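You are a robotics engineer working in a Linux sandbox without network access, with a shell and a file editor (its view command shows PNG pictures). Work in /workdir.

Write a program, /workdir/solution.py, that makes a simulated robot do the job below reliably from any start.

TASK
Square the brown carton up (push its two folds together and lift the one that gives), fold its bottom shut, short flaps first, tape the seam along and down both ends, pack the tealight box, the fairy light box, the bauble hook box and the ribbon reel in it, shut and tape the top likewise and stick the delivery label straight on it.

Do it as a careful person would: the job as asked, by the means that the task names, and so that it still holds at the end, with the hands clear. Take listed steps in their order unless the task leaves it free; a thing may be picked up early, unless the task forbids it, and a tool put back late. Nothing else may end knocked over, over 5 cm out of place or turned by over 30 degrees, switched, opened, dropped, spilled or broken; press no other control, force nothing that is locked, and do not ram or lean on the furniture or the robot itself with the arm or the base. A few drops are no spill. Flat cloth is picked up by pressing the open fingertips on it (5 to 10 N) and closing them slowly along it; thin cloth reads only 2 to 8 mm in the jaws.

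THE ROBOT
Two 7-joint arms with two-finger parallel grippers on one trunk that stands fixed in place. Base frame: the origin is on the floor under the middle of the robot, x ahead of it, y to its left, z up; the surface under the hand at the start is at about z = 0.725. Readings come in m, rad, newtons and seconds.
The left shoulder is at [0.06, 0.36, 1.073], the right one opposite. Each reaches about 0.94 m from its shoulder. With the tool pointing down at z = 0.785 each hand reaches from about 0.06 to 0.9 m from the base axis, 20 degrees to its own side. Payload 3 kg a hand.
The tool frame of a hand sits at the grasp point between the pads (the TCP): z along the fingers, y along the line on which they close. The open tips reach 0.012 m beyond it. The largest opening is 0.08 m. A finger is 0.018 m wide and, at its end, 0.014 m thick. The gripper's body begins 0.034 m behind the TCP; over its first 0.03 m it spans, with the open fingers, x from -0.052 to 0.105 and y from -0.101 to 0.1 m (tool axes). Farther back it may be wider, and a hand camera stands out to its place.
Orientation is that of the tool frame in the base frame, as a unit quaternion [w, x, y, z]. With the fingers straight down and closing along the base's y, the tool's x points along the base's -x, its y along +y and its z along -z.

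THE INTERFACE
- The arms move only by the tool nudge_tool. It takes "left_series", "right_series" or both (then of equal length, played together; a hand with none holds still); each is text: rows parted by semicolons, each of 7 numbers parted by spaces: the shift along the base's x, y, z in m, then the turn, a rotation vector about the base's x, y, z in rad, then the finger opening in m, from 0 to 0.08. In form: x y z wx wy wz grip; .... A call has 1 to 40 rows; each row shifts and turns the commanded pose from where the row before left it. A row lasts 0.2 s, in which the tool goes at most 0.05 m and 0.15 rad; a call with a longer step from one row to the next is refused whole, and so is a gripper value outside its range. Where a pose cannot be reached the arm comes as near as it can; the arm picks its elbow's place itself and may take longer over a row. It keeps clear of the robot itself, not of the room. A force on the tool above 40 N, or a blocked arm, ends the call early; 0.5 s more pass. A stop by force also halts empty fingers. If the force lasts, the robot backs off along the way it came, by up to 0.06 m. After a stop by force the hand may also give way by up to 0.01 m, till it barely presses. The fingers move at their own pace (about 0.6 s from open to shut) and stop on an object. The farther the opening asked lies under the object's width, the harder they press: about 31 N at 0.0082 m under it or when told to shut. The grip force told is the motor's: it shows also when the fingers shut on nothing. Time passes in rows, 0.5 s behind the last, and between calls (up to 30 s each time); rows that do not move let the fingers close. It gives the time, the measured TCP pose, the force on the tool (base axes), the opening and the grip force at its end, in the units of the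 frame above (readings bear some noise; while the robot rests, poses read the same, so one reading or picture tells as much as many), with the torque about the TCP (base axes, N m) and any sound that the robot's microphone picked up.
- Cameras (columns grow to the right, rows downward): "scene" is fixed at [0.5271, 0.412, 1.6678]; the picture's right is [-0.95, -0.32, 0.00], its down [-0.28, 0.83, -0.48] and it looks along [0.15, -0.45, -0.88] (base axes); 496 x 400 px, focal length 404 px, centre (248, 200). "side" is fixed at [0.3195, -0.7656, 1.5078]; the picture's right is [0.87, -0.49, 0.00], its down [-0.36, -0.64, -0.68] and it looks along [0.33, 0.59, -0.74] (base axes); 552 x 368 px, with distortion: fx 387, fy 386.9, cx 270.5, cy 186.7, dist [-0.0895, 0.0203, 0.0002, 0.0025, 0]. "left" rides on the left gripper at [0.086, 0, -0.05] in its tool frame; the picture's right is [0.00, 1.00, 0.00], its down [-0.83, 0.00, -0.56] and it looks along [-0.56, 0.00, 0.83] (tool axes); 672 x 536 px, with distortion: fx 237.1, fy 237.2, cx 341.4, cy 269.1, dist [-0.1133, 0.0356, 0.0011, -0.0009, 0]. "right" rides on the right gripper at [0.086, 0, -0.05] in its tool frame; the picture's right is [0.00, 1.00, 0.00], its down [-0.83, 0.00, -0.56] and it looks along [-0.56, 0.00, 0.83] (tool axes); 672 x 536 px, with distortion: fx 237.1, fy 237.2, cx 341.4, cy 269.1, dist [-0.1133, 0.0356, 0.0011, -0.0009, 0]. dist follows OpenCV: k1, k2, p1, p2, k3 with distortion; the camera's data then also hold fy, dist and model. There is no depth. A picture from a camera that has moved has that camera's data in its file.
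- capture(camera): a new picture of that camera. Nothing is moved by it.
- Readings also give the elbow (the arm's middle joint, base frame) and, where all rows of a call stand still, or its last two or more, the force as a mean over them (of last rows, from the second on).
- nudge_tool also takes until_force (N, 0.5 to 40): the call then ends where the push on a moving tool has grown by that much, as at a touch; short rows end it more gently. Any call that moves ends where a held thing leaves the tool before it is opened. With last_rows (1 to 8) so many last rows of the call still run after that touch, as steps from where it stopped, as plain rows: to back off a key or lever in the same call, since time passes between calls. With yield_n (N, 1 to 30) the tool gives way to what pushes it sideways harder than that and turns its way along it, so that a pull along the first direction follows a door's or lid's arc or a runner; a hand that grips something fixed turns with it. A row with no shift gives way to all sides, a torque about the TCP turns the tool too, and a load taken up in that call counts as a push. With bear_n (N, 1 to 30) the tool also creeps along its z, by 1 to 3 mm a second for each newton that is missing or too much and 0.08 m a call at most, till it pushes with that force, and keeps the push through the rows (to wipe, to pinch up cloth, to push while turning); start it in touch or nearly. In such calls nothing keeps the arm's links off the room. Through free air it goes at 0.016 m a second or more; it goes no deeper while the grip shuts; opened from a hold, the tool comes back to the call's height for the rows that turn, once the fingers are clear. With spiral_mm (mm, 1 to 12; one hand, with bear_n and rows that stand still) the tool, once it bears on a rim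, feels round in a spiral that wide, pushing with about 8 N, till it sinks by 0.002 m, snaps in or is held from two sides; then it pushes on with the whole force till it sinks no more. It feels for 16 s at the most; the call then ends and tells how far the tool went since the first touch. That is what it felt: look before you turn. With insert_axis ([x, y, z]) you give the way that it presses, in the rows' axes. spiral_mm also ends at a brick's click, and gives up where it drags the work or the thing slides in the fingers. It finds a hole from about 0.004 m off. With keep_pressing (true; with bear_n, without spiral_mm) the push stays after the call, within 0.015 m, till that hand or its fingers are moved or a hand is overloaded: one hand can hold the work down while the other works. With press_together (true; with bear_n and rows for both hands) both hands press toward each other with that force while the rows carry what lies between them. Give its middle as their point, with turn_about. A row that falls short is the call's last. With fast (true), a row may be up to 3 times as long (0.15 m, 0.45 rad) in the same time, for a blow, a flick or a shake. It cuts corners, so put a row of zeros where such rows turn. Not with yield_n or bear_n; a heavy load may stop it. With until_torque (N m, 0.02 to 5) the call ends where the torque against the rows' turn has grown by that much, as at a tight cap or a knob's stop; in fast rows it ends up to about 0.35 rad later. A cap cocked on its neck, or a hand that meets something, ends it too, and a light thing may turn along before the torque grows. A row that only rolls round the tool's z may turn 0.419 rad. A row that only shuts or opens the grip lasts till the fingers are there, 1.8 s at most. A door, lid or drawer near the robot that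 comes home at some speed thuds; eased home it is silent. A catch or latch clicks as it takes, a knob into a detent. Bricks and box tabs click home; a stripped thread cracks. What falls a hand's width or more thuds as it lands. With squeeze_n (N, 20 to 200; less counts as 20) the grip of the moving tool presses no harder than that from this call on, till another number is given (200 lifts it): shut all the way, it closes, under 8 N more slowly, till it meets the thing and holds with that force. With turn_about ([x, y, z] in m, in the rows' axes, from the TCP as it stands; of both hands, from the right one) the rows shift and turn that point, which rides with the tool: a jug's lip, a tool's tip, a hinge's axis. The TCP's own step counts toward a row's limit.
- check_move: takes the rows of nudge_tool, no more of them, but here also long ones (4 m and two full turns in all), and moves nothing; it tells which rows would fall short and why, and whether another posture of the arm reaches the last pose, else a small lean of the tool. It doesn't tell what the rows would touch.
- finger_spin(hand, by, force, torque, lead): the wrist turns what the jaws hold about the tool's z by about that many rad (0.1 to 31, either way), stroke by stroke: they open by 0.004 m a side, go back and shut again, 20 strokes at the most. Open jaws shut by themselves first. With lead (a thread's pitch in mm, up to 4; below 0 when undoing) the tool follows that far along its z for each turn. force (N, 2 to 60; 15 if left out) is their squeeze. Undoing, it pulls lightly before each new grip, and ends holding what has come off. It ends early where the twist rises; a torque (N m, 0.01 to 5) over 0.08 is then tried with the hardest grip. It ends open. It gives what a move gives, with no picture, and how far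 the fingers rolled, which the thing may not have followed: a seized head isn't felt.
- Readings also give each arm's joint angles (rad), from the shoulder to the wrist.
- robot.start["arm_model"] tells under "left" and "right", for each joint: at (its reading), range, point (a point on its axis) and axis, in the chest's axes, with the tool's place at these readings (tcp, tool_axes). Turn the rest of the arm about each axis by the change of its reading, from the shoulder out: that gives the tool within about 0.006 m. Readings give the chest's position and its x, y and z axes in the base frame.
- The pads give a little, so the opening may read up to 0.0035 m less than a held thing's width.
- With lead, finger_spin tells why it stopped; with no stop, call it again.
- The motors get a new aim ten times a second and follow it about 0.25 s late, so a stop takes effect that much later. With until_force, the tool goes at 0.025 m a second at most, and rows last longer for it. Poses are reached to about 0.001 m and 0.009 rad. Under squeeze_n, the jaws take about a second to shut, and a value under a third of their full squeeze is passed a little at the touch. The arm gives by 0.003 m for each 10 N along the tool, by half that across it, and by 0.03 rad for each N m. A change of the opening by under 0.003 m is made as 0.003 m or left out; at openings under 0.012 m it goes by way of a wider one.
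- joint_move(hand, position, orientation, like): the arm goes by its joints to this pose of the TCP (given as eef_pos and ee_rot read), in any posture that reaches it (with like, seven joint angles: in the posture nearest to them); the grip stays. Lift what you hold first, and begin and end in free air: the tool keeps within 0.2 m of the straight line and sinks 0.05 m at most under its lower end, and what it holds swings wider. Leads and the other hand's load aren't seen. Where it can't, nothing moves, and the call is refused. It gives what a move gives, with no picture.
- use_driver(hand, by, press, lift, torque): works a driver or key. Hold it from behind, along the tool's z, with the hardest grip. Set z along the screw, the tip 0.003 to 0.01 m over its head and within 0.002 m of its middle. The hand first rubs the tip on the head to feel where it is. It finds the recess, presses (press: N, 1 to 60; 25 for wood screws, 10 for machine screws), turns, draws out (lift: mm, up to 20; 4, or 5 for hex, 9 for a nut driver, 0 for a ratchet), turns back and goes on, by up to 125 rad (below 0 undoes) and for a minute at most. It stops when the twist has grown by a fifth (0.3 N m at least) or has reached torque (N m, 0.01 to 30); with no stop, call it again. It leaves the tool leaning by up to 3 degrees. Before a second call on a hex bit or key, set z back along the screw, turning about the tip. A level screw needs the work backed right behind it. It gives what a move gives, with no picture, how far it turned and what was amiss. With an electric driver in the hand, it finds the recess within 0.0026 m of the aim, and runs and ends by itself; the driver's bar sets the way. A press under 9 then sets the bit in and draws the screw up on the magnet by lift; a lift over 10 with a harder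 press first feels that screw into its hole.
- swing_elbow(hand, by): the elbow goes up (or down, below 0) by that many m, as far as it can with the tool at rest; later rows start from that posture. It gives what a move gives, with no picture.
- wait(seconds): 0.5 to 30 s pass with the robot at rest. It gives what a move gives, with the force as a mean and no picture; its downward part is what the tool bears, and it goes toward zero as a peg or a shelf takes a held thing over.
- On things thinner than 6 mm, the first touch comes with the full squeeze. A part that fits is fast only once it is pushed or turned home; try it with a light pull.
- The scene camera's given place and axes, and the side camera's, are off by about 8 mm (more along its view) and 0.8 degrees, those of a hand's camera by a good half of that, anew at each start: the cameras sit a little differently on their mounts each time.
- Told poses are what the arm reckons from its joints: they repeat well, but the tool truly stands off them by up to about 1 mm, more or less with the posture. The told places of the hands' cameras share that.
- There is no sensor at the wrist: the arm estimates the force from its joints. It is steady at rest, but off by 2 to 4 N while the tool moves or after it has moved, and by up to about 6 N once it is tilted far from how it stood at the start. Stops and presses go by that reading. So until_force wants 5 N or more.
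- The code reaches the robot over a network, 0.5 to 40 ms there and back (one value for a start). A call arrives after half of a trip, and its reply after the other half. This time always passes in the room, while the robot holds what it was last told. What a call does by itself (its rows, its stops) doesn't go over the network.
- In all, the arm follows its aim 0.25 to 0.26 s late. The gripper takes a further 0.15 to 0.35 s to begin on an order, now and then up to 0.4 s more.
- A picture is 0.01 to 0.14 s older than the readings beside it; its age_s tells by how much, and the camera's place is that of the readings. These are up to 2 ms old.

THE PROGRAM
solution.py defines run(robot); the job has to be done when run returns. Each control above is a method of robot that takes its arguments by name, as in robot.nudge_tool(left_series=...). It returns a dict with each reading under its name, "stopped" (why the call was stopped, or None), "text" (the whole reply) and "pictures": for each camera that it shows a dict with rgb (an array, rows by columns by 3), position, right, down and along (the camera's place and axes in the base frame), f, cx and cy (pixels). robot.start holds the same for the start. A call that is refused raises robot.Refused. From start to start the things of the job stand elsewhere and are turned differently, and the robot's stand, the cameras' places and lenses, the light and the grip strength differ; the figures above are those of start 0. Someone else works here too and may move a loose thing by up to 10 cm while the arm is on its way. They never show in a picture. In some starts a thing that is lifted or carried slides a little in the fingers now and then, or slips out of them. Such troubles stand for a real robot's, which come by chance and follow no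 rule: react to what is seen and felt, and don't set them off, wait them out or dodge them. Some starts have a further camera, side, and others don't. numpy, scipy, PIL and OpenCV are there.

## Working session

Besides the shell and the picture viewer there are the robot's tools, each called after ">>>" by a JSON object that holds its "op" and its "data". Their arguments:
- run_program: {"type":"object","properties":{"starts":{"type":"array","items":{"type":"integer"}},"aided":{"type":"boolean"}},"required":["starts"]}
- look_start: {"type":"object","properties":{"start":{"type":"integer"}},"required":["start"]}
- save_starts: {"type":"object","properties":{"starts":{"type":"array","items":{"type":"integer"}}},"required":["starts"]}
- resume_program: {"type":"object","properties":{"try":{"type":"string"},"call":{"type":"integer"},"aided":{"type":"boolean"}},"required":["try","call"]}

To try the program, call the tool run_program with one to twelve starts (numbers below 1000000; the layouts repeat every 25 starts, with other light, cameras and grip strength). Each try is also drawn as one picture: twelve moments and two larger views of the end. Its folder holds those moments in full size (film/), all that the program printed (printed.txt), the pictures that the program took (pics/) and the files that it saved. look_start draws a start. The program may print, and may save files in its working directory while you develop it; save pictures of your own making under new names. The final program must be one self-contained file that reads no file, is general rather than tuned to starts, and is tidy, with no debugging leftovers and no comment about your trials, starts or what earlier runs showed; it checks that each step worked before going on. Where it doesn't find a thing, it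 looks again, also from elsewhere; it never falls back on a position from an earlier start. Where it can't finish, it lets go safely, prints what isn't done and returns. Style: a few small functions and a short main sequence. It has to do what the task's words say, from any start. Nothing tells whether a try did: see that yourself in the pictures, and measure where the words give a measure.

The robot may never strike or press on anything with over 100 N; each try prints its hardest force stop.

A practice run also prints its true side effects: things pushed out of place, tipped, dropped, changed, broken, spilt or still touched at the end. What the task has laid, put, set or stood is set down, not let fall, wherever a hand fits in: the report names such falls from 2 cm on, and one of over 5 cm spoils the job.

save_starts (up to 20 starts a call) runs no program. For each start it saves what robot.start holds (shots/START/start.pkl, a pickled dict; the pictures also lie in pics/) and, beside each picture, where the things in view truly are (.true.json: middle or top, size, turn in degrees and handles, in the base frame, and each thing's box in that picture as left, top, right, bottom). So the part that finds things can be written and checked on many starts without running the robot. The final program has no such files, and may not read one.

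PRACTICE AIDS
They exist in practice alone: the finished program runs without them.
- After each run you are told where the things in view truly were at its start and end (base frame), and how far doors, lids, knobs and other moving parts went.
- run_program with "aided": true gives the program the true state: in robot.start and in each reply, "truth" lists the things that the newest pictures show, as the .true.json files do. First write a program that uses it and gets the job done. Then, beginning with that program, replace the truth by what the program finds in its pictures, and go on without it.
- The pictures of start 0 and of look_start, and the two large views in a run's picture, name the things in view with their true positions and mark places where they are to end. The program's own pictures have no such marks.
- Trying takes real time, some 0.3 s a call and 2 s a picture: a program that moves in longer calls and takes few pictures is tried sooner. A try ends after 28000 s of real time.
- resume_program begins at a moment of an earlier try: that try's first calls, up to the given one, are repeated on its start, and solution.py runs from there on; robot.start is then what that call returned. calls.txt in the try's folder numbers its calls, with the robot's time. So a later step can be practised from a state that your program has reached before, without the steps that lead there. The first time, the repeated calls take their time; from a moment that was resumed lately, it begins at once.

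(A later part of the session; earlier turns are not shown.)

```bash
cd /workdir && sed -n 400,760p src/4_steps.py
```

```text
# The hand leans back until the handle's tail all but rests against it, so that the nose cannot droop.
GUN_GRASP = Pose(HANDLE, aim(0, 20, 180), 0.05)
NOSE = GUN_GRASP.R.T @ (ROLLER - HANDLE)     # the roller in the tool frame


def with_gun(point, tilt):
    """The pose that has the gun's roller at the point, its nose swung from straight down toward the robot."""
    R = rot(Y, tilt) @ aim(-90, 90, -90) @ DOWN @ GUN_GRASP.R
    return Pose(np.asarray(point, float) - R @ NOSE, R, None)


def gun_way(start, end, *via, step=0.04, lag=1.0):
    """Poses, one for each row, that turn the gun evenly while its roller goes by way of the points, with a lag above 1 late."""
    points = np.array([start.p + start.R @ NOSE, *via, end.p + end.R @ NOSE])
    lengths = np.r_[0, np.linalg.norm(np.diff(points, axis=0), axis=1).cumsum()]
    count = int(np.ceil(max(lag * lengths[-1] / step, Rotation.from_matrix(end.R @ start.R.T).magnitude() / 0.11)))
    return [pose._replace(p=vec(*(np.interp(length, lengths, axis) for axis in points.T)) - pose.R @ NOSE)
            for length, pose in zip(lengths[-1] * np.linspace(0, 1, count + 1)[1:] ** lag, between('right', start, end, count))]


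def room_at_gun(bench, spot):
    return hand_gap('right', placed(spot, GUN_GRASP), bench.points('tape gun'))


def take_gun(bench):
    arms = bench.arms
    spot = close_in(bench, 'tape gun', 'right', shifted(GUN_GRASP._replace(R=DOWN), 0.14 * Z), shifted(GUN_GRASP, 0.06 * Z))
    require(room_at_gun(bench, spot) > -0.002, 'there is no room for the hand at the tape gun')
    arms.move(spot, right=[shifted(GUN_GRASP, 0.01 * Z)], step=0.03)
    arms.move(spot, right=[GUN_GRASP], step=0.004)
    print('   at gun', arms.force('right'), off(arms)) #D
    arms.hold('right', 'tape gun', GUN_GRASP, 200)
    arms.shift('right', 0.03 * Z, step=0.015)
    print('   gun', arms.width('right'), arms.readings['right_finger_force'], off(arms)) #D
    require(0.018 < arms.width('right') < 0.026, 'the tape gun is not well in the hand')


def put_gun_back(bench):
    """Carry the gun to its place the short way, over the carton if that is between."""
    arms, spot, start = bench.arms, bench.spot['carton'], bench.arms.goal['right']
    x, y, z = seen_from(spot, start.p + start.R @ NOSE)
    level = max(z, bench.points_of('carton')[:, 2].max() + 0.045)
    via = at(spot, [(x, y, level), (max(x, -0.02), -0.18, level)]) if y > -0.18 else ()
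    arms.move(right=gun_way(start, placed(bench.home, shifted(GUN_GRASP, 0.035 * Z)), *via), step=0.049, turn=30)
    arms.move(bench.home, right=[shifted(GUN_GRASP, 0.0005 * Z)], step=0.006)
    print('   gun back', arms.width('right'), arms.force('right'), off(arms), arms.heard); arms.heard = '' #D
    arms.let_go('right', 0.05)
    arms.shift('right', 0.15 * Z)
    bench.spot['tape gun'] = bench.home
    bench.look('tape gun', 'right')


def press_flaps(bench):
    """Hold both long flaps down at their near end, with a fingertip of the left hand on each."""
    def press(angle):
        radius = np.interp(angle, (35, 90), (0.058, 0.05))
        half = WIDTH / 2 - radius * sin(angle) + CARD / 2 * cos(angle)
        return tip((-0.058, 0, rim(bench) + radius * cos(angle) + CARD / 2 * sin(angle)), aim(0, 12, 180), min(0.08, 2 * half))

    spot = approach(bench, 'carton', left=shifted(press(35), 0.07 * Z))
    bench.arms.move(spot, left=[press(35)])
    bench.arms.move(spot, left=[press(angle) for angle in range(40, 91, 5)], step=0.006)
    bench.arms.shift('left', -0.01 * Z, step=0.003)
    print('   pressed', bench.arms.force('left')) #D


def run_tape(bench):
    """Up the far wall, along the seam and down the near wall, while the left hand holds the flaps shut."""
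    arms, spot = bench.arms, bench.spot['carton']
    top, end = rim(bench) + CARD / 2, LENGTH / 2 + CARD

    def roll(*keys, first=()):
        """Each key is the roller's x, its height over the top, the gun's tilt and the roller's step in a row."""
        way = [arms.goal['right'], *first]
        for x, z, tilt, step in keys:
            way += gun_way(way[-1], placed(spot, with_gun((x, 0, top + z), tilt)), step=step)
        arms.move(right=way[1:], step=0.049, turn=30)
        print('   roll', np.round(keys[-1], 3), len(way), arms.force('right'), arms.readings['right_moment'][1], arms.width('right'), off(arms), arms.heard); arms.heard = '' #D

    beside = gun_way(arms.goal['right'], placed(spot, with_gun((end + 0.035, -0.12, top - 0.04), -5)), at(spot, (end + 0.04, -0.26, top - 0.04)), lag=1.5)
    roll((end + 0.032, -0.047, 6, 0.04), (end + 0.018, -0.047, 10, 0.008), (end + 0.003, -0.043, 10, 0.004), first=beside)
    roll((end - 0.004, 0, 10, 0.004), (end - 0.005, 0.012, 10, 0.004), (end - 0.012, 0.016, 6, 0.002), (end - 0.04, 0.008, -4, 0.002))
    steady = tip((0.02, 0.054, top - 0.006), from_side(1, 25), 0.07)
    arms.shift('left', 0.06 * Z)
    arms.move(spot, left=[tip((-0.05, 0.22, top + 0.09), aim(0, 12, 180)), shifted(steady, vec(0, 0.15, 0.08)),
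                          shifted(steady, 0.06 * Z), shifted(steady, 0.018 * Z)])
    arms.move(spot, left=[steady], step=0.004)
    print('   steady', arms.force('left')) #D
    roll((0, 0.0075, -6, 0.008), (0.008 - end, 0.0075, -6, 0.008))
    roll((-end, 0.012, -6, 0.004), (-end - 0.006, 0.013, -30, 0.002), (-end - 0.015, 0.007, -62, 0.002),
         (-end - 0.015, -0.004, -62, 0.004), (-end - 0.003, -0.007, -62, 0.004))
    roll((-end + 0.001, -0.033, -62, 0.004))
    roll((-end - 0.005, -0.042, -42, 0.001), (-end - 0.009, -0.044, -30, 0.0007))
    roll((-end - 0.045, -0.044, -30, 0.009))
    expect_flaps(bench, slice(1, 5), 90)
    put_gun_back(bench)
    arms.shift('left', 0.1 * Z)


def is_taped(bench):
    """Whether the flaps lie shut and the tape is seen all along the seam and on both end walls."""
    if bench.form[LONG].min() < 75:
        return False
    arms, top, end = bench.arms, rim(bench) + CARD / 2, LENGTH / 2 + CARD
    spot = inspect_carton(bench)
    views = [bench.view(hand) for hand in SIDE]
    for hand, pose in (('left', tip((-0.2, 0, top + 0.05), aim(0))), ('right', tip((0.17, 0, top + 0.05), aim(180, 12, 180)))):
        back = arms.goal[hand]
        arms.travel(spot, top + 0.12, **{hand: pose})
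        views.append(bench.view(hand))
        arms.travel(height=top + 0.12, **{hand: back})
    stretches = [(views, (-0.1, 0, top), (0.1, 0, top)), (views[2:3], (-end, 0, top - 0.012), (-end, 0, top - 0.034)),
                 (views[3:], (end, 0, top - 0.012), (end, 0, top - 0.034))]
    shares = [np.any([view.shows_tape(at(spot, np.linspace(first, last, 20)), rot(Z, spot[2]) @ Y) for view in views], axis=0).mean()
              for views, first, last in stretches]
    print('   taped', np.round(shares, 2), [int(v.shows_tape(at(spot, np.linspace((x, 0, top - 0.0105), (x, 0, top - 0.0795), 70)), rot(Z, spot[2]) @ Y).sum()) + 10 for v, x in zip(views[2:], (-end, end))]) #D
    return min(shares) > 0.85


def tape(bench):
    if not is_taped(bench):
        tidy_up(bench)
        shut_flaps(bench)
        park(bench, 'right')
        press_flaps(bench)
        take_gun(bench)
        run_tape(bench)
        require(is_taped(bench), 'the tape does not cover the seam and both ends')


# ---------------------------------------------------------------- goods

# Where each good goes: how far from its middle it is held and with what lean it is picked up;
# then the fingertips in the carton, the lean about the jaws' line and the lean along the carton.
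Slot = namedtuple('Slot', 'offset pick_lean point lean tilt')
SLOTS = {'tealight box': Slot(0.03, 8, (0.024, -0.026, TABLE + 0.055), 22, 16),
         'fairy light box': Slot(0.025, 3, (-0.027, -0.024, TABLE + 0.056), 22, -16),
         'bauble hook box': Slot(0.008, 3, (0.002, 0.025, TABLE + 0.062), 3, 0),
         'ribbon reel': Slot(0, 20, (0.002, -0.037, TABLE + 0.066), 20, 0)}
Grasp = namedtuple('Grasp', 'hand pose width')


def grasp_on(size, hand, turn, lean, tilt=0, skew=0, offset=0, depth=0.011):
    """A pinch on the top of a good, in its own frame; a positive lean raises the hand camera."""
    length, width, height = size
    width = length if turn % 180 == 90 else width
    R = rot(Z, turn + skew) @ rot(X, tilt) @ aim(0, lean)
    point = rot(Z, turn) @ vec(-offset, 0, TABLE + height - depth)
    return Grasp(hand, tip(point, R, min(0.08, width + 0.026 + abs(skew) / 2000)), width)


def turns_for(size, quarters):
    length, width, _ = size
    return range(0, 360, 20 if length == width else 90 if quarters and length < 0.07 else 180)


def packing_grasps(bench, name):
    size, slot = bench.size(name), SLOTS[name]
    return [grasp_on(size, 'left', turn, slot.pick_lean, offset=slot.offset) for turn in turns_for(size, False)]


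def carrying_grasps(size):
    """All kinds of grasp, the plainest first."""
    length, width, height = size
    slants = [(0, 0)] if length == width else [(0, 0), (0, 15), (0, -15), (12, 0), (-12, 0), *itertools.product((12, -12), (15, -15))]
    return [grasp_on(size, hand, turn, lean, tilt, skew, depth=min(height / 2, height - 0.016))
            for hand in SIDE for tilt, skew in slants for lean in (0, -12, -22, -28, 15, 25, 35, 45, 55)
            for turn in turns_for(size, True) if skew == 0 or turn % 180 == 0]


def fingertips_at(hand, point):
    """Ways to bring the shut fingertips to a point, from all sides."""
    return [Grasp(hand, tip(point, aim(toward + turn, lean, toward), 0), 0)
            for lean in (10, 25, 38, 48, 56) for toward in range(0, 360, 15) for turn in (180, 0)]


def lead_in(grasp):
    """The way by which the hand comes and goes: from above to a pinch, along the fingers to a touch."""
    back = Z if grasp.width else -grasp.pose.R[:, 2]
    return [shifted(grasp.pose, offset) for offset in (0.08 * back + 0.05 * Z, 0.08 * back, 0.04 * back, 0 * Z)]


def feasible(grasps, spot, others):
    """Those of the grasps on a thing at the spot that are within reach and have room, with that room."""
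    for grasp in grasps:
        hand, pose = grasp.hand, placed(spot, grasp.pose)
        twist = swing_and_twist(hand, pose.R)[3] * SIDE[hand]
        slack = 0.8 - np.linalg.norm(wrist(hand, pose)[1])
        if slack > 0 and -215 < twist < 95:
            room = min(hand_gap(hand, placed(spot, stop), others) for stop in lead_in(grasp))
            if room > 0.002:
                yield grasp, min(room, 0.012, 0.002 + 0.3 * slack)


def backdrop(bench, name, spot):
    """Points on whatever may stand behind the thing."""
    back = max(0.9, at(spot, bench.shape(name)[0])[..., 0].max()) + 0.02
    return cloud([slab(vec(back, spot[1] - 0.2, TABLE), 0.4 * Y, vec(0.1, 0, 0.25), 0.001 * X)], 0.02)


def packing_scene(bench, name):
    """Points on what will stand round the good when its turn comes."""
    others = bench.points('carton', name, *list(GOODS)[:list(GOODS).index(name)])
    return np.concatenate([others, at(WORK, cloud(carton_shape(UPRIGHT, SPLAYED)))])


def choose_grasp(bench, name, grasps, *avoid):
    """The roomiest of the grasps that the arm reaches, if any."""
    spot = bench.spot[name]
    options = feasible(grasps, spot, np.concatenate([bench.points(name), backdrop(bench, name, spot), *avoid]))
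    for grasp, _ in sorted(options, key=lambda option: -option[1])[:40]:
        first, *way = [placed(spot, pose) for pose in lead_in(grasp)]
        if bench.arms.reaches(grasp.hand, bench.arms.route(grasp.hand, first, 0.98) + way):
            return grasp
    return None


def pick(bench, name, grasp):
    arms, hand = bench.arms, grasp.hand
    spot = close_in(bench, name, hand, shifted(grasp.pose, 0.1 * Z), shifted(grasp.pose, 0.025 * Z))
    arms.move(spot, **{hand: [grasp.pose]}, step=0.013)
    arms.hold(hand, name, grasp.pose, 25)
    arms.shift(hand, 0.05 * Z, step=0.025)
    print('   picked', name, arms.width(hand), grasp.width) #D
    require(abs(arms.width(hand) - grasp.width) < 0.013, f'the {name} is not well in the hand')


def set_down(bench, hand, spot):
    arms, (name, grasp) = bench.arms, bench.arms.held[hand]
    arms.travel(spot, max(TABLE + 0.12, arms.goal[hand].p[2]), **{hand: shifted(grasp, 0.012 * Z)})
    arms.shift(hand, -0.02 * Z, until_force=6, step=0.004)
    arms.let_go(hand, grasp.grip)
    arms.shift(hand, 0.12 * Z)
    bench.spot[name] = spot


def free_spot(bench, name, grasp, limit):
    """A spot left of the limit that the carrying hand reaches and from which the good can be packed, if any."""
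    others, later, here = bench.points(name), packing_scene(bench, name), bench.spot[name]
    outline = np.concatenate(bench.shape(name)[0])
    box = [(outline.min(axis=0), outline.max(axis=0) + Z)]
    spots = [vec(x, y, here[2] + turn) for x in np.arange(0.6, 0.81, 0.02) for turn in range(-100, 101, 20)
             for y in np.arange(0.08, 0.35 if grasp.hand == 'left' else 0.19, 0.02)]
    spots = [spot for spot in spots if (at(spot, outline).min(axis=0) > (0.57, limit, 0)).all()]
    for spot in sorted(spots, key=lambda spot: 0.3 * apart(spot, here) - min(spot[1], 0.25) + max(spot[0], 0.72)):
        if gap(seen_from(spot, others), box) > 0.02 and all(any(room > 0.005 for _, room in feasible(grasps, spot, scene))
                                                            for grasps, scene in (([grasp], others), (packing_grasps(bench, name), later))):
            stops = ((here, 0.22), (here, 0.1), (spot, 0.1), (spot, 0), (spot, 0.32))
            if bench.arms.reaches(grasp.hand, [shifted(placed(place, grasp.pose), lift * Z) for place, lift in stops]):
                return spot
    return None


def move_aside(bench, name, limit):
    """Carry a good to a better spot; returns whether there is a way to."""
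    park(bench, *SIDE)
    grasp = choose_grasp(bench, name, carrying_grasps(bench.size(name)))
    goal = grasp and free_spot(bench, name, grasp, limit)
    print('   bring', name, grasp and (grasp.hand, swing_and_twist(grasp.hand, placed(bench.spot[name], grasp.pose).R).round()), goal) #D
    if goal is None:
        return False
    pick(bench, name, grasp)
    set_down(bench, grasp.hand, goal)
    bench.look(name, grasp.hand)
    park(bench, grasp.hand)
    return True


def roomy_spot(bench, name, touch, bay, grasps, *avoid):
    """Where near by, toward the bay, the hand can drag a thing so that it has more room, also for the grasps; if anywhere."""
    here, others, boxes = bench.spot[name], bench.points(name), bounds(bench.shape(name))

    def merit(spot):
        way = [here + share * (spot - here) for share in (0, 0.3, 0.6, 1)]
        rooms = [gap(seen_from(place, others), boxes) for place in way]
        squeeze = min(0, min(rooms) - min(rooms[0], 0.005), *(hand_gap(touch.hand, placed(place, touch.pose), others) for place in way))
        scene = np.concatenate([others, backdrop(bench, name, spot), *(at(spot, points) for points in avoid)])
        options = () if spot is here else feasible(grasps, spot, scene)
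        gain = max([0] + [0.01 + room for _, room in options]) if grasps else 0.3 * rooms[-1]
        return gain + min(rooms[-1], 0.02) + 3 * squeeze - 0.08 * np.hypot(*(spot[:2] - bay[:2]))

    spots = [vec(x, y, here[2]) for x in np.arange(0.63, max(0.86, here[0] - 0.05), 0.035) for y in np.arange(-0.53, 0.3, 0.035)]
    best = max((spot for spot in spots if 0.03 < apart(spot, here) < 0.18), key=merit, default=here)
    return best if merit(best) > merit(here) + 0.002 else None


def drag(bench, name, touch, goal):
    """Press on a thing with the fingertips and draw it over the table."""
    arms, hand = bench.arms, touch.hand
    first, *way = [shifted(pose, 0.012 * Z) for pose in lead_in(touch)]
    spot = approach(bench, name, 0.98, **{hand: first})
    print('   poke', name, bench.lie[name], spot.round(3), swing_and_twist(hand, placed(spot, touch.pose).R).round()) #D
    arms.move(spot, **{hand: way}, step=0.012)
    require(arms.shift(hand, -0.03 * Z, until_force=7, step=0.004), f'the hand did not meet the {name}')
    arms.shift(hand, -0.004 * Z)
    arms.shift(hand, (goal - spot) * (1, 1, 0), step=0.008)
    print('   dragged', (goal - spot).round(3), arms.force(hand)) #D
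    arms.move(goal * (1, 1, 0) + spot * Z, **{hand: [way[-1], first]}, step=0.02)


def drag_out(bench, name):
    """Draw a good away from what hems it in; returns whether there is a way to."""
    top = (TABLE + bench.size(name)[2]) * Z
    touch = choose_grasp(bench, name, [touch for hand in SIDE for touch in fingertips_at(hand, top)])
    goal = touch and roomy_spot(bench, name, touch, vec(0.68, 0.2), packing_grasps(bench, name))
    if goal is not None:
        drag(bench, name, touch, goal)
    return goal is not None


def plough(bench, name):
    """Push a good out from under the left flap with the carton, moved from within, and bring that back; if it lies there."""
    def inside(side, far, lift):
        return tip((0, side * (WIDTH / 2 - FINGER) + far, rim(bench) - 0.02 + lift), aim(90), 0.08)

    x, y, _ = seen_from(bench.spot['carton'], bench.spot[name] * (1, 1, 0))
    if abs(x) > LENGTH / 2 or not 0 < y < 0.2:
        return False
    spot = approach(bench, 'carton', right=inside(0, 0, 0.15))
    bench.arms.move(spot, right=[inside(1, -0.025, 0.06), inside(1, -0.025, 0)], step=0.02)
    bench.arms.move(spot, right=[inside(1, 0.15, 0)], step=0.008)
    print('   ploughed', bench.arms.force('right')) #D
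    bench.arms.move(spot, right=[inside(-1, 0.17, 0), inside(-1, 0, 0), inside(-1, 0.03, 0)], step=0.01)
    bench.arms.shift('right', 0.15 * Z)
    return True


def fetch_goods(bench):
    """While the carton lies flat, fetch the goods that the packing hand could not take later."""
    for name in [name for name in GOODS if name in bench.spot]:
        spot = bench.spot[name]
        scene = np.concatenate([packing_scene(bench, name), backdrop(bench, name, spot)])
        if not any(feasible(packing_grasps(bench, name), spot, scene)):
            move_aside(bench, name, bench.spot['carton'][1] + FOLD + 0.05)


def over_slot(name, lift):
    slot = SLOTS[name]
    return tip(slot.point + lift * Z, rot(Y, -slot.tilt) @ aim(90, slot.lean, 90), 0.08)


def packing_grasp(bench, name):
    """A grasp from which the good can be packed; the good is first brought to where there is one."""
    for _ in range(4):
        require(name in bench.spot, f'the {name} is not found')
        grasp = choose_grasp(bench, name, packing_grasps(bench, name))
        if grasp:
            return grasp
        if not move_aside(bench, name, 0.05):
            require(plough(bench, name) or drag_out(bench, name), f'the {name} cannot be reached')
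            park(bench, *SIDE)
            survey(bench)
    raise Trouble(f'the {name} cannot be gripped')


def put_in(bench, name):
    arms = bench.arms
    park(bench, 'right')
    pick(bench, name, packing_grasp(bench, name))
    spot = approach(bench, 'carton', 0.98, left=over_slot(name, 0.17))
```

```bash
cd /workdir && sed -n 760,1000p src/4_steps.py; cat src/5_main.py src/6_dev.py; cat dev/x_slip.py
```

```text
    spot = approach(bench, 'carton', 0.98, left=over_slot(name, 0.17))
    arms.move(spot, left=[over_slot(name, 0.06)], step=0.03)
    arms.move(spot, left=[over_slot(name, bench.size(name)[2] - GOODS[name][2])], step=0.005, until_force=9)
    print('   in', arms.force('left'), arms.goal['left'].p[2] - over_slot(name, 0).p[2], arms.width('left')) #D
    arms.let_go('left', arms.width('left') + 0.015)
    del bench.spot[name]
    arms.shift('left', 0.035 * Z, step=0.015)
    arms.move(spot, left=[over_slot(name, 0.17)._replace(grip=None)])


def is_packed(bench, name):
    """Whether the good is seen in the carton, on its floor or on other goods."""
    x, y, _ = approach(bench, 'carton', 0.98, left=over_slot(name, 0.17))
    views, inside = [bench.view('left')], (x - 0.1, x + 0.1, y - 0.07, y + 0.07)
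    return bench.find_lie(name, views, inside, levels=(0.007, 0.043)) > 0.7


def pack(bench, name):
    if name in bench.spot:
        put_in(bench, name)
    require(is_packed(bench, name), f'the {name} is not seen in the carton')
    bench.stowed.add(name)


# ---------------------------------------------------------------- a fallen tape gun

TAIL = vec(-0.168, *HANDLE[1:])          # gripped here, the gun swings nose down
TAIL_TO_NOSE = 0.285
BAY = vec(0.75, -0.39, 0)                # free space beside the work place


def gun_body(lie):
    """Points on all of the gun but its tail."""
    points = cloud(gun_shape(lie))
    return points[points[:, 0] > TAIL[0] + 0.04]


def tail_grasps(lie):
    return [Grasp('right', Pose(in_lie(lie, TAIL), rot(X, tilt) @ aim(turn, lean, 180), 0.05), 0.022)
            for tilt in (0, 14, -14) for lean in (0, 20, -20, 35, -35) for turn in (0, 180) if lie <= HUB_DOWN]


def lay_gun(bench):
    """Let the gun hang from its tail, turn it, and lay it down in the bay from its nose on, hub up."""
    arms, (x, y, z), R = bench.arms, *bench.arms.goal['right'][:2]
    turn = 0 if arms.held['right'][1].R[:, 1] @ LIES[bench.lie['tape gun']][0] @ Y > 0 else 180

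    def raised(angle):
        arc = TAIL_TO_NOSE * vec(1.15 * (1 - cos(angle)), 0, sin(angle))
        return Pose(TAIL + arc, aim(turn, np.interp(angle, (0, 40), (15, 50)), 180), None)

    hanging = at(BAY, (-0.03, TAIL[1], 1.13))
    way = [Pose(point, R, None) for point in (vec(x, y, max(z, 1.0)), vec(min(x, 0.78), *hanging[1:]), hanging)]
    arms.move(right=[*way, Pose(hanging, aim(turn), None)], step=0.015, turn=5)
    print('   hanging', arms.width('right'), arms.force('right'), arms.readings['right_moment']) #D
    arms.move(BAY, right=[raised(angle) for angle in range(70, -1, -5)], step=0.012, turn=5, squeeze_n=200)
    print('   laid', arms.width('right'), arms.force('right'), arms.readings['right_moment'], arms.heard); arms.heard = '' #D
    arms.let_go('right', 0.05)
    arms.shift('right', 0.15 * Z)
    bench.lie['tape gun'], bench.spot['tape gun'] = HUB_UP, BAY


def lift_gun(bench):
    """Take a gun that lies flat by its tail and lay it down afresh, if the tail is free."""
    lie = bench.lie['tape gun']
    grasp = choose_grasp(bench, 'tape gun', tail_grasps(lie), at(bench.spot['tape gun'], gun_body(lie)))
    if grasp:
        pick(bench, 'tape gun', grasp)
        lay_gun(bench)
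    return grasp


def uncover_gun(bench):
    """Slide the carton to the left, off a gun that lies behind it or leans on it."""
    here, others = bench.spot['carton'], bench.points('carton', 'tape gun')
    outline = [((-LENGTH / 2, -WIDTH / 2, 0), (LENGTH / 2, WIDTH / 2, 2))]
    least = min(0.01, gap(seen_from(here, others), outline) - 0.003)
    spots = (vec(*at(here, far * Y)[:2], here[2]) for far in np.arange(0, 0.05 - here[1], 0.01))
    free = list(itertools.takewhile(lambda spot: gap(seen_from(spot, others), outline) > least, spots))
    if len(free) > 4:
        slide_carton(bench, free[-1])
    return len(free) > 4


def tip_gun_over(bench):
    """Push a gun that stands on edge at the top of its roll, if it has room to fall flat."""
    arms, spot, lie, others = bench.arms, bench.spot['tape gun'], bench.lie['tape gun'], bench.points('tape gun')
    for push in (-LIES[lie][0] @ Z, LIES[lie][0] @ Z) if lie in (ON_ROLL, ON_ROLLER) else ():
        falls = [vec(*at(spot, far * push)[:2], spot[2]) for far in (0.05, 0.11)]
        clear = falls[1][0] > 0.6 and min(gap(seen_from(fall, others), bounds(gun_shape(lie))) for fall in falls) > -0.01
        touch = clear and choose_grasp(bench, 'tape gun', fingertips_at('right', (TABLE + 0.083) * Z - 0.056 * push),
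                                       bench.points_of('tape gun'), others - 0.09 * rot(Z, spot[2]) @ push)
        if touch:
            spot = approach(bench, 'tape gun', 0.98, right=lead_in(touch)[0])
            way = [shifted(touch.pose, far * push + up * Z) for far, up in ((0.014, 0), (0.036, 0.016), (0.09, 0.02))]
            arms.move(spot, right=lead_in(touch), step=0.02)
            arms.move(spot, right=way, step=0.005)
            print('   tipped', arms.force('right'), arms.heard); arms.heard = '' #D
            arms.shift('right', 0.15 * Z)
            return True
    return False


def drag_gun(bench):
    """Press on the gun's roll, or else on its nose or its tail, and draw it home or toward a better spot."""
    lie, here = bench.lie['tape gun'], bench.spot['tape gun']
    almost_home = gun_near(bench, bench.home, 0.06)
    roll, roller = gun_shape(lie)[0], in_lie(lie, drum(*ROLLER[:2], ROLLER_RADIUS, (TABLE, TABLE + 0.058)))
    tops = [(vec(0, -0.008, TAIL[2]), roll[..., 2].max(), roller), (ROLLER, roller[..., 2].max(), roll), (TAIL, TAIL[2] + 0.016, roll)]
    for point, height, other_part in tops[:1 if lie > HUB_DOWN else 3]:
        touches = fingertips_at('right', vec(*in_lie(lie, point)[:2], height))
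        touch = choose_grasp(bench, 'tape gun', touches, at(here, cloud([other_part])))
        goal = touch and (bench.home if almost_home else roomy_spot(bench, 'tape gun', touch, BAY, tail_grasps(lie)[:6], gun_body(lie)))
        if goal is not None:
            drag(bench, 'tape gun', touch, goal)
            return True
    return False


def gun_near(bench, spot, limit):
    """Whether the gun lies hub up within the limit of the spot."""
    return 'tape gun' in bench.spot and bench.lie['tape gun'] == HUB_UP and apart(bench.spot['tape gun'], spot) < limit


def tidy_up(bench):
    """Make sure that the gun lies in its place, also after it has slipped from the hand, and the carton in the work place."""
    for _ in range(10):
        spot = bench.spot.get('tape gun')
        if gun_near(bench, bench.home, 0.025) and room_at_gun(bench, spot) > 0:
            if apart(bench.spot['carton'], WORK) > 0.03:
                slide_carton(bench, WORK)
            return
        park(bench, *SIDE)
        handy = gun_near(bench, bench.home, 0.08) or gun_near(bench, BAY, 0.08)
        if handy and choose_grasp(bench, 'tape gun', [Grasp('right', GUN_GRASP, 0.022)]):
            take_gun(bench)
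            put_gun_back(bench)
        else:
            remedies = [] if spot is None else [drag_gun, lift_gun] if handy else [lift_gun, tip_gun_over, drag_gun]
            require(any(remedy(bench) for remedy in (*remedies, uncover_gun)), 'the tape gun cannot be reached')
            park(bench, 'right')
            survey(bench)
    raise Trouble('the tape gun is not in its place')


# ---------------------------------------------------------------- label

LABEL_PLACE = vec(-0.02, 0.03, 0)        # on the top's left half, its long side along the seam


def flat_hand(point, slope, grip=None):
    """Fingers one above the other, pointing along x and down by the slope."""
    return tip(point, aim(90, 90 - slope, 180), grip)


def peel_label(bench):
    """Pinch the end that juts out from the feeder and lift the label off."""
    arms = bench.arms
    end = vec(-LABEL[0] / 2, 0, FEEDER)
    spot = approach(bench, 'label', right=flat_hand(end + (-0.04, 0, 0.11), 55, 0.03))
    for slope in range(33, 58, 5):
        way = [flat_hand(end + offset, slope) for offset in ((-0.022, 0, 0), (0.012, 0, 0), (0.019, 0, 0.007), (-0.002, 0, 0.08))]
        if arms.reaches('right', [placed(spot, pose) for pose in way]):
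            break
    print('   slope', slope, spot) #D
    arms.move(spot, right=way[:1])
    arms.move(spot, right=way[1:3], step=0.008)
    arms.hold('right', 'label', way[2], 200)
    arms.move(spot, right=way[3:], step=0.005)
    arms.move(spot, right=[flat_hand(end + (-0.03, 0, 0.16), 45)], step=0.02)
    left_behind = bench.sight('label', [bench.view('right')], spot, bench.form)
    if left_behind.quality > CLEAR and apart(left_behind.spot, spot) < 0.01:
        arms.let_go('right', 0.03)
        raise Trouble('the label has stayed on the feeder')


def lay_label(bench):
    """Lay the label down from its far end; the left hand pins that while the right lets go."""
    arms = bench.arms
    top, strip = rim(bench) + CARD / 2, LABEL[0] / 3
    far = LABEL_PLACE + vec(LABEL[0] / 2, 0, top)

    def lay(share):
        slopes = vec(52 * (1 - share) ** 2, 46 * (1 - share), 35 + 15 * share)
        back = vec(strip, strip, 0.02) @ np.c_[-cos(slopes), 0 * slopes, sin(slopes)]
        return flat_hand(far + back, slopes[2])

    pin = tip(far + (-0.012, 0.022, 0.002), aim(90, 70, 90), 0)
    spot = approach(bench, 'carton', left=shifted(pin, vec(0, 0.12, 0.05)))
    arms.travel(spot, top + 0.15, right=flat_hand((0.1, -0.2, top + 0.14), 50))
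    arms.move(spot, right=[shifted(lay(0), 0.06 * Z)])
    arms.move(spot, right=[lay(0)], step=0.02)
    bench.stowed.add('label')
    del arms.held['right']
    arms.move(spot, right=[lay(share) for share in np.linspace(0.125, 1, 8)], step=0.004)
    arms.move(spot, left=[shifted(pin, 0.025 * Z)], step=0.03)
    arms.move(spot, left=[pin], step=0.004)
    print('   pinned', arms.force('left')) #D
    arms.let_go('right', 0.008)
    arms.move(spot, right=[shifted(lay(1), vec(-0.03, 0, 0.018)), shifted(lay(1), vec(-0.07, 0, 0.065))], step=0.005)
    arms.move(spot, left=[shifted(pin, 0.03 * Z), shifted(pin, vec(0, 0.15, 0.08))])
    park(bench, *SIDE)


def label_on_top(bench):
    """The spot at which the label is seen on the carton's top."""
    spot = inspect_carton(bench)
    views, top = [bench.view(hand) for hand in SIDE], (spot[0] - 0.11, spot[0] + 0.11, spot[1] - 0.08, spot[1] + 0.08)
    seen = bench.sight('label', views, vec(*at(spot, LABEL_PLACE)[:2], spot[2]), bench.form, top, rim(bench) + CARD / 2 - FEEDER)
    require(seen.quality > 0.85, 'the label is not seen on the carton')
    return seen.spot


def rub_label(bench, spot):
    arms, top = bench.arms, rim(bench) + CARD / 2
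    dabs = [tip((x, 0, top), aim(0), 0.035) for x in np.linspace(LABEL[0] / 3, -LABEL[0] / 3, 3)]
    park(bench, 'left')
    arms.travel(spot, top + 0.1, right=shifted(dabs[0], 0.03 * Z))
    for dab in dabs:
        arms.move(spot, right=[shifted(dab, z * Z) for z in (0.03, 0.008)], step=0.02)
        arms.move(spot, right=[shifted(dab, -0.004 * Z)] * 2, step=0.004)
        print('   dab', arms.force('right')) #D
        arms.shift('right', 0.034 * Z)


def stick_label(bench):
    if 'label' not in bench.stowed:
        if 'right' not in bench.arms.held:
            peel_label(bench)
        lay_label(bench)
    rub_label(bench, label_on_top(bench))
    skew = wrap(label_on_top(bench)[2] - bench.spot['carton'][2], 90)
    print('   label skew', skew) #D
    require(abs(skew) < 10, 'the label is not straight')
    park(bench, *SIDE)


# ---------------------------------------------------------------- the job

TRIES = 6
JOB = [('find the things', survey),
       ('square the carton up', square_up),
       ('stand it bottom up', stand, BOTTOM_UP),
       ('fold the bottom shut', shut_flaps),
       ('tape the bottom', tape),
       ('put the tape gun down', tidy_up),
       ('stand the carton upright', stand, UPRIGHT),
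       ('open the top', open_flaps),
       *[(f'pack the {name}', pack, name) for name in GOODS],
       ('fold the top shut', shut_flaps),
       ('tape the top', tape),
       ('stick the label on', stick_label),
       ('put the tape gun back', tidy_up)]


def back_off(arms, hand):
    """Take the hand off whatever it touches and raise it."""
    pose = arms.goal[hand]
    if hand not in arms.held:
        arms.let_go(hand, max(pose.grip, 0.01))
        arms.shift(hand, -0.04 * pose.R[:, 2], step=0.02)
    arms.shift(hand, max(0, 1.06 - arms.goal[hand].p[2]) * Z, step=0.03)


def withdraw(bench):
    """Back the hands off, put down a good or the gun that they still hold, and park them."""
    arms = bench.arms
    arms.wait(1)
    arms.settle(*SIDE)
    arms.still_holds()
    for hand in SIDE:
        if arms.goal[hand].p[2] < 1.06:
            with suppress(Trouble):
                back_off(arms, hand)
    for hand, (name, grasp) in list(arms.held.items()):
        park(bench, *SIDE.keys() - {hand})
        if name in GOODS:
            set_down(bench, hand, bench.spot[name])
        elif name == 'tape gun':
            (put_gun_back if grasp is GUN_GRASP else lay_gun)(bench)
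    park(bench, *SIDE)


def attempt(bench, step, *arguments):
    """Do a step, starting it afresh from a new survey after any trouble. Returns whether it got done."""
    for count in range(TRIES):
        try:
            if count:
                withdraw(bench)
                survey(bench)
            for hand in SIDE:
                if bench.arms.tangled(hand):
                    park(bench, hand)
            step(bench, *arguments)
            return True
        except (Trouble, ValueError, bench.robot.Refused) as trouble:
            print(f'Trouble: {trouble}')
            print('  ', [f'{t.name}:{t.lineno}' for t in __import__('traceback').extract_tb(trouble.__traceback__)], bench.arms.readings['time']) #D
    return False


def run(robot):
    bench = Bench(robot)
    for index, (title, step, *arguments) in enumerate(JOB):
        if not attempt(bench, step, *arguments):
            with suppress(Trouble, robot.Refused):
                withdraw(bench)
            print('Not done:', '; '.join(title for title, *_ in JOB[index:]))
            return
        print('Done:', title)




import base64, pickle, traceback, builtins
RESUME = None
STOP = None
class Counting:
    def __init__(s, robot): s.robot, s.n, s.start, s.Refused, s.bench, s.k = robot, 0, robot.start, robot.Refused, None, 0
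    def __getattr__(s, k):
        def f(**a):
            s.n += 1; r = getattr(s.robot, k)(**a)
            if k == 'capture':
                b = s.bench; s.k += 1; tag = '_'.join([f.name for f in traceback.extract_stack() if f.filename == __file__ and f.name not in ('f', 'view', 'look', 'run', 'attempt', '<listcomp>')][-2:])
                pickle.dump({'pics': {a['camera']: dict(r['pictures'][a['camera']])}, 'truth': {t['name']: t for t in r.get('truth') or []}, 'tag': tag, 'call': s.n, 'state': state(b),
                             'readings': {k: v for k, v in b.arms.readings.items() if k.startswith(('left_', 'right_'))}}, open(f'look{s.k:03d}_{tag}.pkl', 'wb'))
            return r
        return f

def off(arms):
    m, g = arms.pose('right'), arms.goal['right']
    return (1000 * (m.p - g.p)).round(1), (1000 * (m.p + m.R @ NOSE - g.p - g.R @ NOSE)).round(1)

def state(b):
    d = {n: v for n, v in b.__dict__.items() if n not in ('robot', 'arms')}
    d['lie'] = dict(b.lie); d['lost'] = set(b.arms.lost); d['held'] = {h: (n, tuple(g)) for h, (n, g) in b.arms.held.items()}; return d

def print(*a):
    line = ' '.join(map(str, a))
    with open('log.txt', 'a') as f: f.write(line + '\n')
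    if line.startswith(('Trouble', 'Not done')): builtins.print(line[:110])

def run(robot):
    np.set_printoptions(suppress=True, linewidth=200)
    robot = Counting(robot); first = 0
    if RESUME and 'left_eef_pos' not in robot.start: robot.start = robot.wait(seconds=0.5)
    bench = robot.bench = Bench(robot)
    if RESUME:
        sts = [pickle.loads(base64.b64decode(r)) for r in RESUME]
        st = min(sts, key=lambda st: sum(np.linalg.norm(st['goal'][h][0] - robot.start[h + '_eef_pos']) for h in SIDE) + abs(st['time'] - robot.start['time']))
        bench.arms.held = {h: (n, Pose(*g)) for h, (n, g) in st.pop('held').items()}; first = st.pop('index'); robot.n += st.pop('calls'); st.pop('time')
        bench.arms.lost = st.pop('lost', set())
        if not isinstance(st['lie'], dict): st['lie'] = {**bench.lie, 'tape gun': st['lie']}
        bench.arms.goal = {h: Pose(*g) for h, g in st.pop('goal').items()}; bench.__dict__.update(st); bench.arms.settle(*SIDE)
        if bench.home is None: bench.home = bench.spot.get('tape gun')
    for k, (title, f, *a) in list(enumerate(JOB))[first:STOP]:
        pickle.dump(dict(state(bench), index=k, calls=robot.n, time=bench.arms.readings['time'], goal={h: tuple(g) for h, g in bench.arms.goal.items()}), open(f'stage{k:02d}.pkl', 'wb'))
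        print(f'== {k} {title} call {robot.n} t={bench.arms.readings["time"]}')
        if not attempt(bench, f, *a):
            with suppress(Trouble, robot.Refused): withdraw(bench)
            print('Not done', title); return
    print(f'== end call {robot.n} t={bench.arms.readings["time"]}')

P_GUN, P_GOOD, MAX_GUN, MAX_GOOD, SEED = 0.6, 0.5, 2, 4, 0
import random
_hold, _get = Arms.hold, Counting.__getattr__
INJ = {'due': None, 'gun': 0, 'good': 0, 'rnd': None}
def hold(arms, hand, name, grasp, squeeze):
    _hold(arms, hand, name, grasp, squeeze)
    rnd = INJ['rnd'] = INJ['rnd'] or random.Random(round(arms.robot.start['left_eef_pos'][0] * 1e4) + SEED); INJ['due'] = None
    callers = [f.name for f in traceback.extract_stack()]
    if grasp is GUN_GRASP and 'tidy_up' not in callers and INJ['gun'] < MAX_GUN and rnd.random() < P_GUN: INJ['due'] = [hand, rnd.randrange(8, 31), 'gun']
    if name in GOODS and 'put_in' in callers and INJ['good'] < MAX_GOOD and rnd.random() < P_GOOD: INJ['due'] = [hand, rnd.randrange(3, 24), 'good']
def get(s, k):
    f = _get(s, k)
    if k != 'nudge_tool': return f
    def nudge(**a):
        due = INJ['due']
        if not due or due[0] not in s.bench.arms.held or due[0] + '_series' not in a: return f(**a)
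        key = due[0] + '_series'; rows = a[key].split(';')
        if len(rows) < due[1]:
            due[1] -= len(rows); return f(**a)
        n = due[1]; INJ['due'] = None; INJ[due[2]] += 1; w = min(0.08, s.bench.arms.width(due[0]) + 0.012)
        cut = {h: v.split(';')[:n + 1] for h, v in a.items() if h.endswith('_series')}
        cut[key] = cut[key][:n - 1] + [' '.join(r.split()[:6] + [str(w)]) for r in cut[key][n - 1:]]
        r = f(**{h: ';'.join(v) for h, v in cut.items()}); r = _get(s, 'wait')(seconds=0.5)
        print('INJECT', s.bench.arms.held[due[0]][0], np.round(r[due[0] + '_eef_pos'], 3), r['time'])
        r = dict(f(**{key: '0 0 0 0 0 0 0'})); r['stopped'] = 'the held thing left the tool'; return r
    return nudge
Arms.hold, Counting.__getattr__ = hold, get
```

```bash
cd /workdir && cat dry.py | head -120; cat dgun.py
```

```text
"""dry.py start... : plays solution.py kinematically with the true start layout"""
import sys, json, glob, pickle, os, numpy as np, importlib.util, traceback
from kin import *
sp=importlib.util.spec_from_file_location('sol','/workdir/solution.py'); m=importlib.util.module_from_spec(sp); sp.loader.exec_module(m)
m.off=lambda a:0
def segd(a,b,c,d):
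    t=np.linspace(0,1,7)[:,None]; P=a+t*(b-a); Q=c+t*(d-c)
    return np.linalg.norm(P[:,None]-Q[None],axis=2).min()
HP=None
def hand_pts():
    global HP
    if HP is None: HP=m.cloud([m.block(*zip(lo,hi)) for lo,hi in m.HAND],0.02)
    return HP
def where():
    return '/'.join(f'{f.name}:{f.lineno}' for f in traceback.extract_stack() if f.filename.endswith('solution.py') and f.name not in('move','shift','stage','run','grip','travel','attempt'))
GUNPTS=m.cloud(m.gun_shape(0),0.008); LEAF=[.88,-.36]
class Fake:
    class Refused(Exception): pass
    def __init__(s,n):
        S=pickle.load(open(f'/workdir/shots/{n}/start.pkl','rb'))
        s.q={h:np.array(S[h+'_joint angles']) for h in ARM}; s.cmd={h:ARM[h].fk(s.q[h]) for h in ARM}; s.g={h:0.08 for h in ARM}; s.n=0; s.t=0; s.start=s.read(); s.bench=None; s.width=None
    def read(s,text=''):
        o={'stopped':None,'text':text,'truth':[], 'time':round(s.t)}
        for h in ARM:
            p,R=s.cmd[h]; x,y,z,w=Rot.from_matrix(R).as_quat()
            o.update({h+'_eef_pos':list(p),h+'_ee_rot':[w,x,y,z],h+'_ft_force':[0,8*m.SIDE[h],0],h+'_moment':[0,0,0],h+'_width':s.g[h],h+'_finger_force':0,h+'_joint angles':list(s.q[h])})
        return o
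    def rows(s,k): return {h:[np.array(r.split(),float) for r in k[h+'_series'].split(';')] for h in ARM if h+'_series' in k}
    def nudge_tool(s,**k):
        s.n+=1; rows=s.rows(k); worst={}; near=(9,); low=(9,); hit=(9,); gh=(9,)
        n=len(next(iter(rows.values()))); s.t+=n*.2+.5
        assert n<=40
        b=s.bench; others={nm:m.at(sp,m.cloud(b.shape(nm),0.02)) for nm,sp in b.spot.items() if nm!='carton' and nm not in [x for x,_ in b.arms.held.values()]} if b else {}
        for i in range(n):
            for h in rows:
                v=rows[h][i]; assert np.linalg.norm(v[:3])<=.05 and np.linalg.norm(v[3:6])<=.15,(v,where())
                p,R=s.cmd[h]; p=p+v[:3]*(0.4 if 'drag:' in where() and 'until_force' in k else 0.4 if 'until_force' in k else 1); R=Rot.from_rotvec(v[3:6]).as_matrix()@R; s.cmd[h]=(p,R); s.g[h]=v[6]
                s.q[h],e=ARM[h].ik(p,R,s.q[h])
                if e>worst.get(h,(0.001,))[0]: worst[h]=(e,p.round(3),s.q[h].round(2))
            if b and b.arms.held.get('right',('',))[0]=='tape gun' and 'right' in rows and 'lay_gun' not in where():
                g=b.arms.held['right'][1]; p,R=s.cmd['right']; G=(GUNPTS-g.p)@g.R@R.T+p; H=hand_pts()@R.T+p; top=m.rim(b)+.002
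                C=[((-.1135,-.0785,0),(.1135,.0785,top))]; F=[((-.035,-.06,0),(.085,.06,.8))]
                far=np.linalg.norm((p+R@m.NOSE-m.at(b.spot['carton'],0*X))[:2])>0.16 or abs(m.seen_from(b.spot['carton'],p+R@m.NOSE)[1])>.005
                A=np.r_[G,H]; lf=A[A[:,1]>LEAF[1]]
                c=[(G[:,2].min()-.725 if p[2]>.79 else 9,'table'),(H[:,2].min()-.725,'handtable'),(m.gap(m.seen_from(b.spot['carton'],G),C) if far else 9,'carton'),(m.gap(m.seen_from(b.spot['carton'],H),C),'handcarton'),
                   (m.gap(m.seen_from(b.spot['label'],A),F),'feeder'),(((LEAF[0]-lf[:,0])*.92+(lf[:,2]-.725)*.38).min() if len(lf) else 9,'leaflet'),(m.gap((G-s.cmd['left'][0])@s.cmd['left'][1],m.HAND),'left')]
                gh=min(gh,min((round(float(d),3),nm,i,n) for d,nm in c))
            if i%3==0 or i==n-1:
                J={h:ARM[h].fk(s.q[h],True)[2] for h in ARM}
                W={h:hand_pts()@s.cmd[h][1].T+s.cmd[h][0] for h in ARM}
                d=m.gap((W['left']-s.cmd['right'][0])@s.cmd['right'][1],m.HAND)
                L={h:[J[h][3],J[h][5],J[h][6],s.cmd[h][0]-0.13*s.cmd[h][1][:,2]] for h in ARM}
                d2=min(segd(a,b_,c,e_) for a,b_ in zip(L['left'],L['left'][1:]) for c,e_ in zip(L['right'],L['right'][1:]))-0.13
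                near=min(near,tuple(round(float(v),3) for v in (min(d,d2),d,d2)))
                for h in rows:
                    low=min(low,(round(W[h][:,2].min()-.725,3),h))
                    for nm,P in others.items(): hit=min(hit,(round(m.gap((P-s.cmd[h][0])@s.cmd[h][1],m.HAND),3),h,nm))
        if gh[0]<0.006: print('!! gun',gh,where())
        for h,w in worst.items(): print(f'!! {where()} {h} short {w[0]:.3f} at',*w[1:])
        if near[0]<0.02: print('!! arms near',near,where())
        if low[0]<0.012: print('!! low',low,where())
        if hit[0]<0.008 and not(hit[2]=='tape gun' and ('take_gun' in where() or 'put_gun' in where() or 'lay_gun' in where())): print('!! hit',hit,where())
        o=s.read()
        if 'until_force' in k and 'drag:' in where(): o['stopped']='as much as was asked'
        return o
    def check_move(s,**k):
        for h,rows in s.rows(k).items():
            p,R=s.cmd[h]; way=[]
            for v in rows: p=p+v[:3]; R=Rot.from_rotvec(v[3:6]).as_matrix()@R; way.append((p,R))
            q,w=follow(h,way,s.q[h].copy(),False)
            if w>0.001: return {'text':'short'}
        return {'text':'every row is in reach'}
    def joint_move(s,hand,position,orientation,like):
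        s.cmd[hand]=(np.array(position),Rot.from_quat(orientation[1:]+orientation[:1]).as_matrix()); s.q[hand],e=ARM[hand].ik(*s.cmd[hand],np.array(like,float)); return s.read()
    def wait(s,seconds): s.t+=seconds; return s.read()
def layout(n):
    T={}
    for f in glob.glob(f'/workdir/shots/{n}/pics/*.true.json'):
        for t in json.load(open(f))['things']: T[t['name']]=t
    return T
GUNS={2:{'centre':[.86,-.48],'yaw':0},8:{'centre':[.83,-.5],'yaw':0},14:{'centre':[.85,-.45],'yaw':0},19:{'centre':[.87,-.49],'yaw':5},23:{'centre':[.81,-.45],'yaw':8},1:{'centre':[.758,-.41],'yaw':9},7:{'centre':[.769,-.429],'yaw':-4},18:{'centre':[.725,-.483],'yaw':5}}
os.makedirs('/tmp/fk',exist_ok=True); os.chdir('/tmp/fk')
W=[0]
class FV:
    def shows_tape(s,p,a): return np.ones(len(p),bool)
def go(n,quiet):
    f=Fake(n); T=layout(n); V=m.vec
    def survey(b):
        f.bench=b
        c=T['brown carton']; yaw=c['yaw']+90
        b.spot['carton']=V(*(np.array(c['centre'])+m.rot(Z,yaw)@V(0,-.075,0))[:2],yaw)
        for nm in m.GOODS: b.spot[nm]=V(*T[nm]['centre'][:2],T[nm]['yaw'])
        g=T.get('red tape gun',{'centre':[.74,max(-.48,c['centre'][1]-.39)],'yaw':5}); g=GUNS.get(n%25,g); b.spot['tape gun']=V(*g['centre'][:2],g['yaw']); b.spot['tape gun'][:2]=m.at(b.spot['tape gun'],V(.0344,.0084,0))[:2]
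        GJ=json.load(open('/workdir/guns.json')); b.spot['tape gun']=V(*GJ.get(str(n%25),b.spot['tape gun']))
        LEAF[:]=(.88,-.33) if n%25 in(2,8) else (.93,-.4) if n%25 in (21,) else (.94,-.36)
        l=T['delivery label']; b.spot['label']=V(*l['centre'][:2],l['yaw']+90)
        b.home=max([b.spot['tape gun']+0.035*w for w in (0*X,-X,Y,X)],key=lambda s:min(m.room_at_gun(b,s),0.005)); print('home',(b.home-b.spot['tape gun']).round(3),round(m.room_at_gun(b,b.spot['tape gun']),3))
    def look(b,name,*h,**k): return b.spot[name]
    m.survey=survey; m.JOB[0]=('survey',survey); m.Bench.look=look; m.Bench.stays=lambda *a:True; m.Bench.view=lambda *a:FV()
    m.Bench.sight=lambda b,name,views,spot,form,area=None,raised=0: m.Sighting(2 if area else 0,spot,form)
    m.TRIES=1
    m.Arms.width=lambda a,h: 0.022 if a.held.get(h,('',))[0]=='tape gun' else W[0]
    pk=m.pick0=getattr(m,'pick0',m.pick)
    def pick(b,name,g):
        W[0]=g.width; pk(b,name,g)
    m.pick=pick
    m.print=(lambda *a,**k: print(*a) if str(a[0]).startswith(('   bring','Trouble','Not','   slope','   roll'*(not quiet) or 'zz')) else None)
    if os.environ.get('TAPE'):
        def prep(b,st): b.stance=st; b.spot['carton']=m.WORK+V(*map(float,os.environ['TAPE'].split())); b.form=V(0,89,89,50,50); [b.spot.pop(k,0) for k in m.GOODS]; m.inspect_carton(b)
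        m.JOB=[m.JOB[0],('p',prep,2),('t',m.tape),('p',prep,4),('t',m.tape)]
    try: m.run(f)
    except m.Trouble as e: print('TROUBLE',e)
    print('start',n,'done',f.n,'calls',round(f.t),'s')
if __name__=='__main__':
    for n in sys.argv[1:]: go(int(n),len(sys.argv)>2)
"""dry test of the recoveries: dgun.py layout stance thing,lie,x,y,yaw ... (thing = first letters)"""
import sys,time,numpy as np
import dry; from dry import m
np.set_printoptions(suppress=True,precision=3,linewidth=200)
n=int(sys.argv[1]); stance=int(sys.argv[2]); V=m.vec; G='tape gun'
def exp(b):
    m.square_up(b)
    b.stance=stance; m.survey=lambda b:None; start=dict(b.spot)
    dg,tg,sc=m.drag,m.tip_gun_over,m.slide_carton
    def drag(b,name,touch,goal):
        print('  drag',name,touch.hand,m.swing_and_twist(touch.hand,m.placed(b.spot[name],touch.pose).R).round(),b.spot[name],goal); dg(b,name,touch,goal); b.spot[name]=V(*goal[:2],b.spot[name][2])
        if b.lie[name]>3 and goal[0]<0.8: b.lie[name]=2
    def tipo(b):
        r=tg(b); s=b.spot[G]
        if r:
            d=b.arms.goal['right'].p-V(*s[:2],0); d[2]=0; d/=np.linalg.norm(d); up=d@m.rot(m.Z,s[2])@m.LIES[b.lie[G]][0]@m.Z<0
            b.spot[G]=s+0.085*d; b.lie[G]=0 if up else 1; print('  tip',b.lie[G],b.spot[G])
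        return r
    lg=m.lay_gun
    def lay(b): print('  lay',b.lie[G],m.swing_and_twist('right',b.arms.goal['right'].R).round()); lg(b)
    def slide(b,g): print('  slide',g); sc(b,g)
    pl=m.plough
    def plough(b,name):
        r=pl(b,name); print('  plough',r)
        if r: b.spot[name]=b.spot[name].copy(); b.spot[name][1]=max(b.spot[name][1],0.115)
        return r
    m.plough=plough
    m.drag,m.tip_gun_over,m.lay_gun,m.slide_carton=drag,tipo,lay,slide
    for a in sys.argv[3:]:
        k,*c=a.split(','); c=V(*map(float,c)); name=[x for x in m.COLOURS if x.startswith(k)][0]; dry.W[0]=0.022
        b.spot=dict(start); b.spot['carton']=m.WORK.copy(); b.lie=dict.fromkeys(b.lie,0); b.lie[name],b.spot[name]=int(c[0]),c[1:]; t=time.time(); print('CASE',a)
        b.form=V(0,89,89,50,50) if name==G else m.SPLAYED
        if stance==4: [b.spot.pop(k) for k in list(m.GOODS)[:list(m.GOODS).index(name) if name!=G else 4]]
        try: m.tidy_up(b) if name==G else m.put_in(b,name)
        except m.Trouble as e: print('  TROUBLE',e)
        print('  s',round(time.time()-t))
m.JOB[1:]=[('x',exp)]
dry.go(n,True)
```

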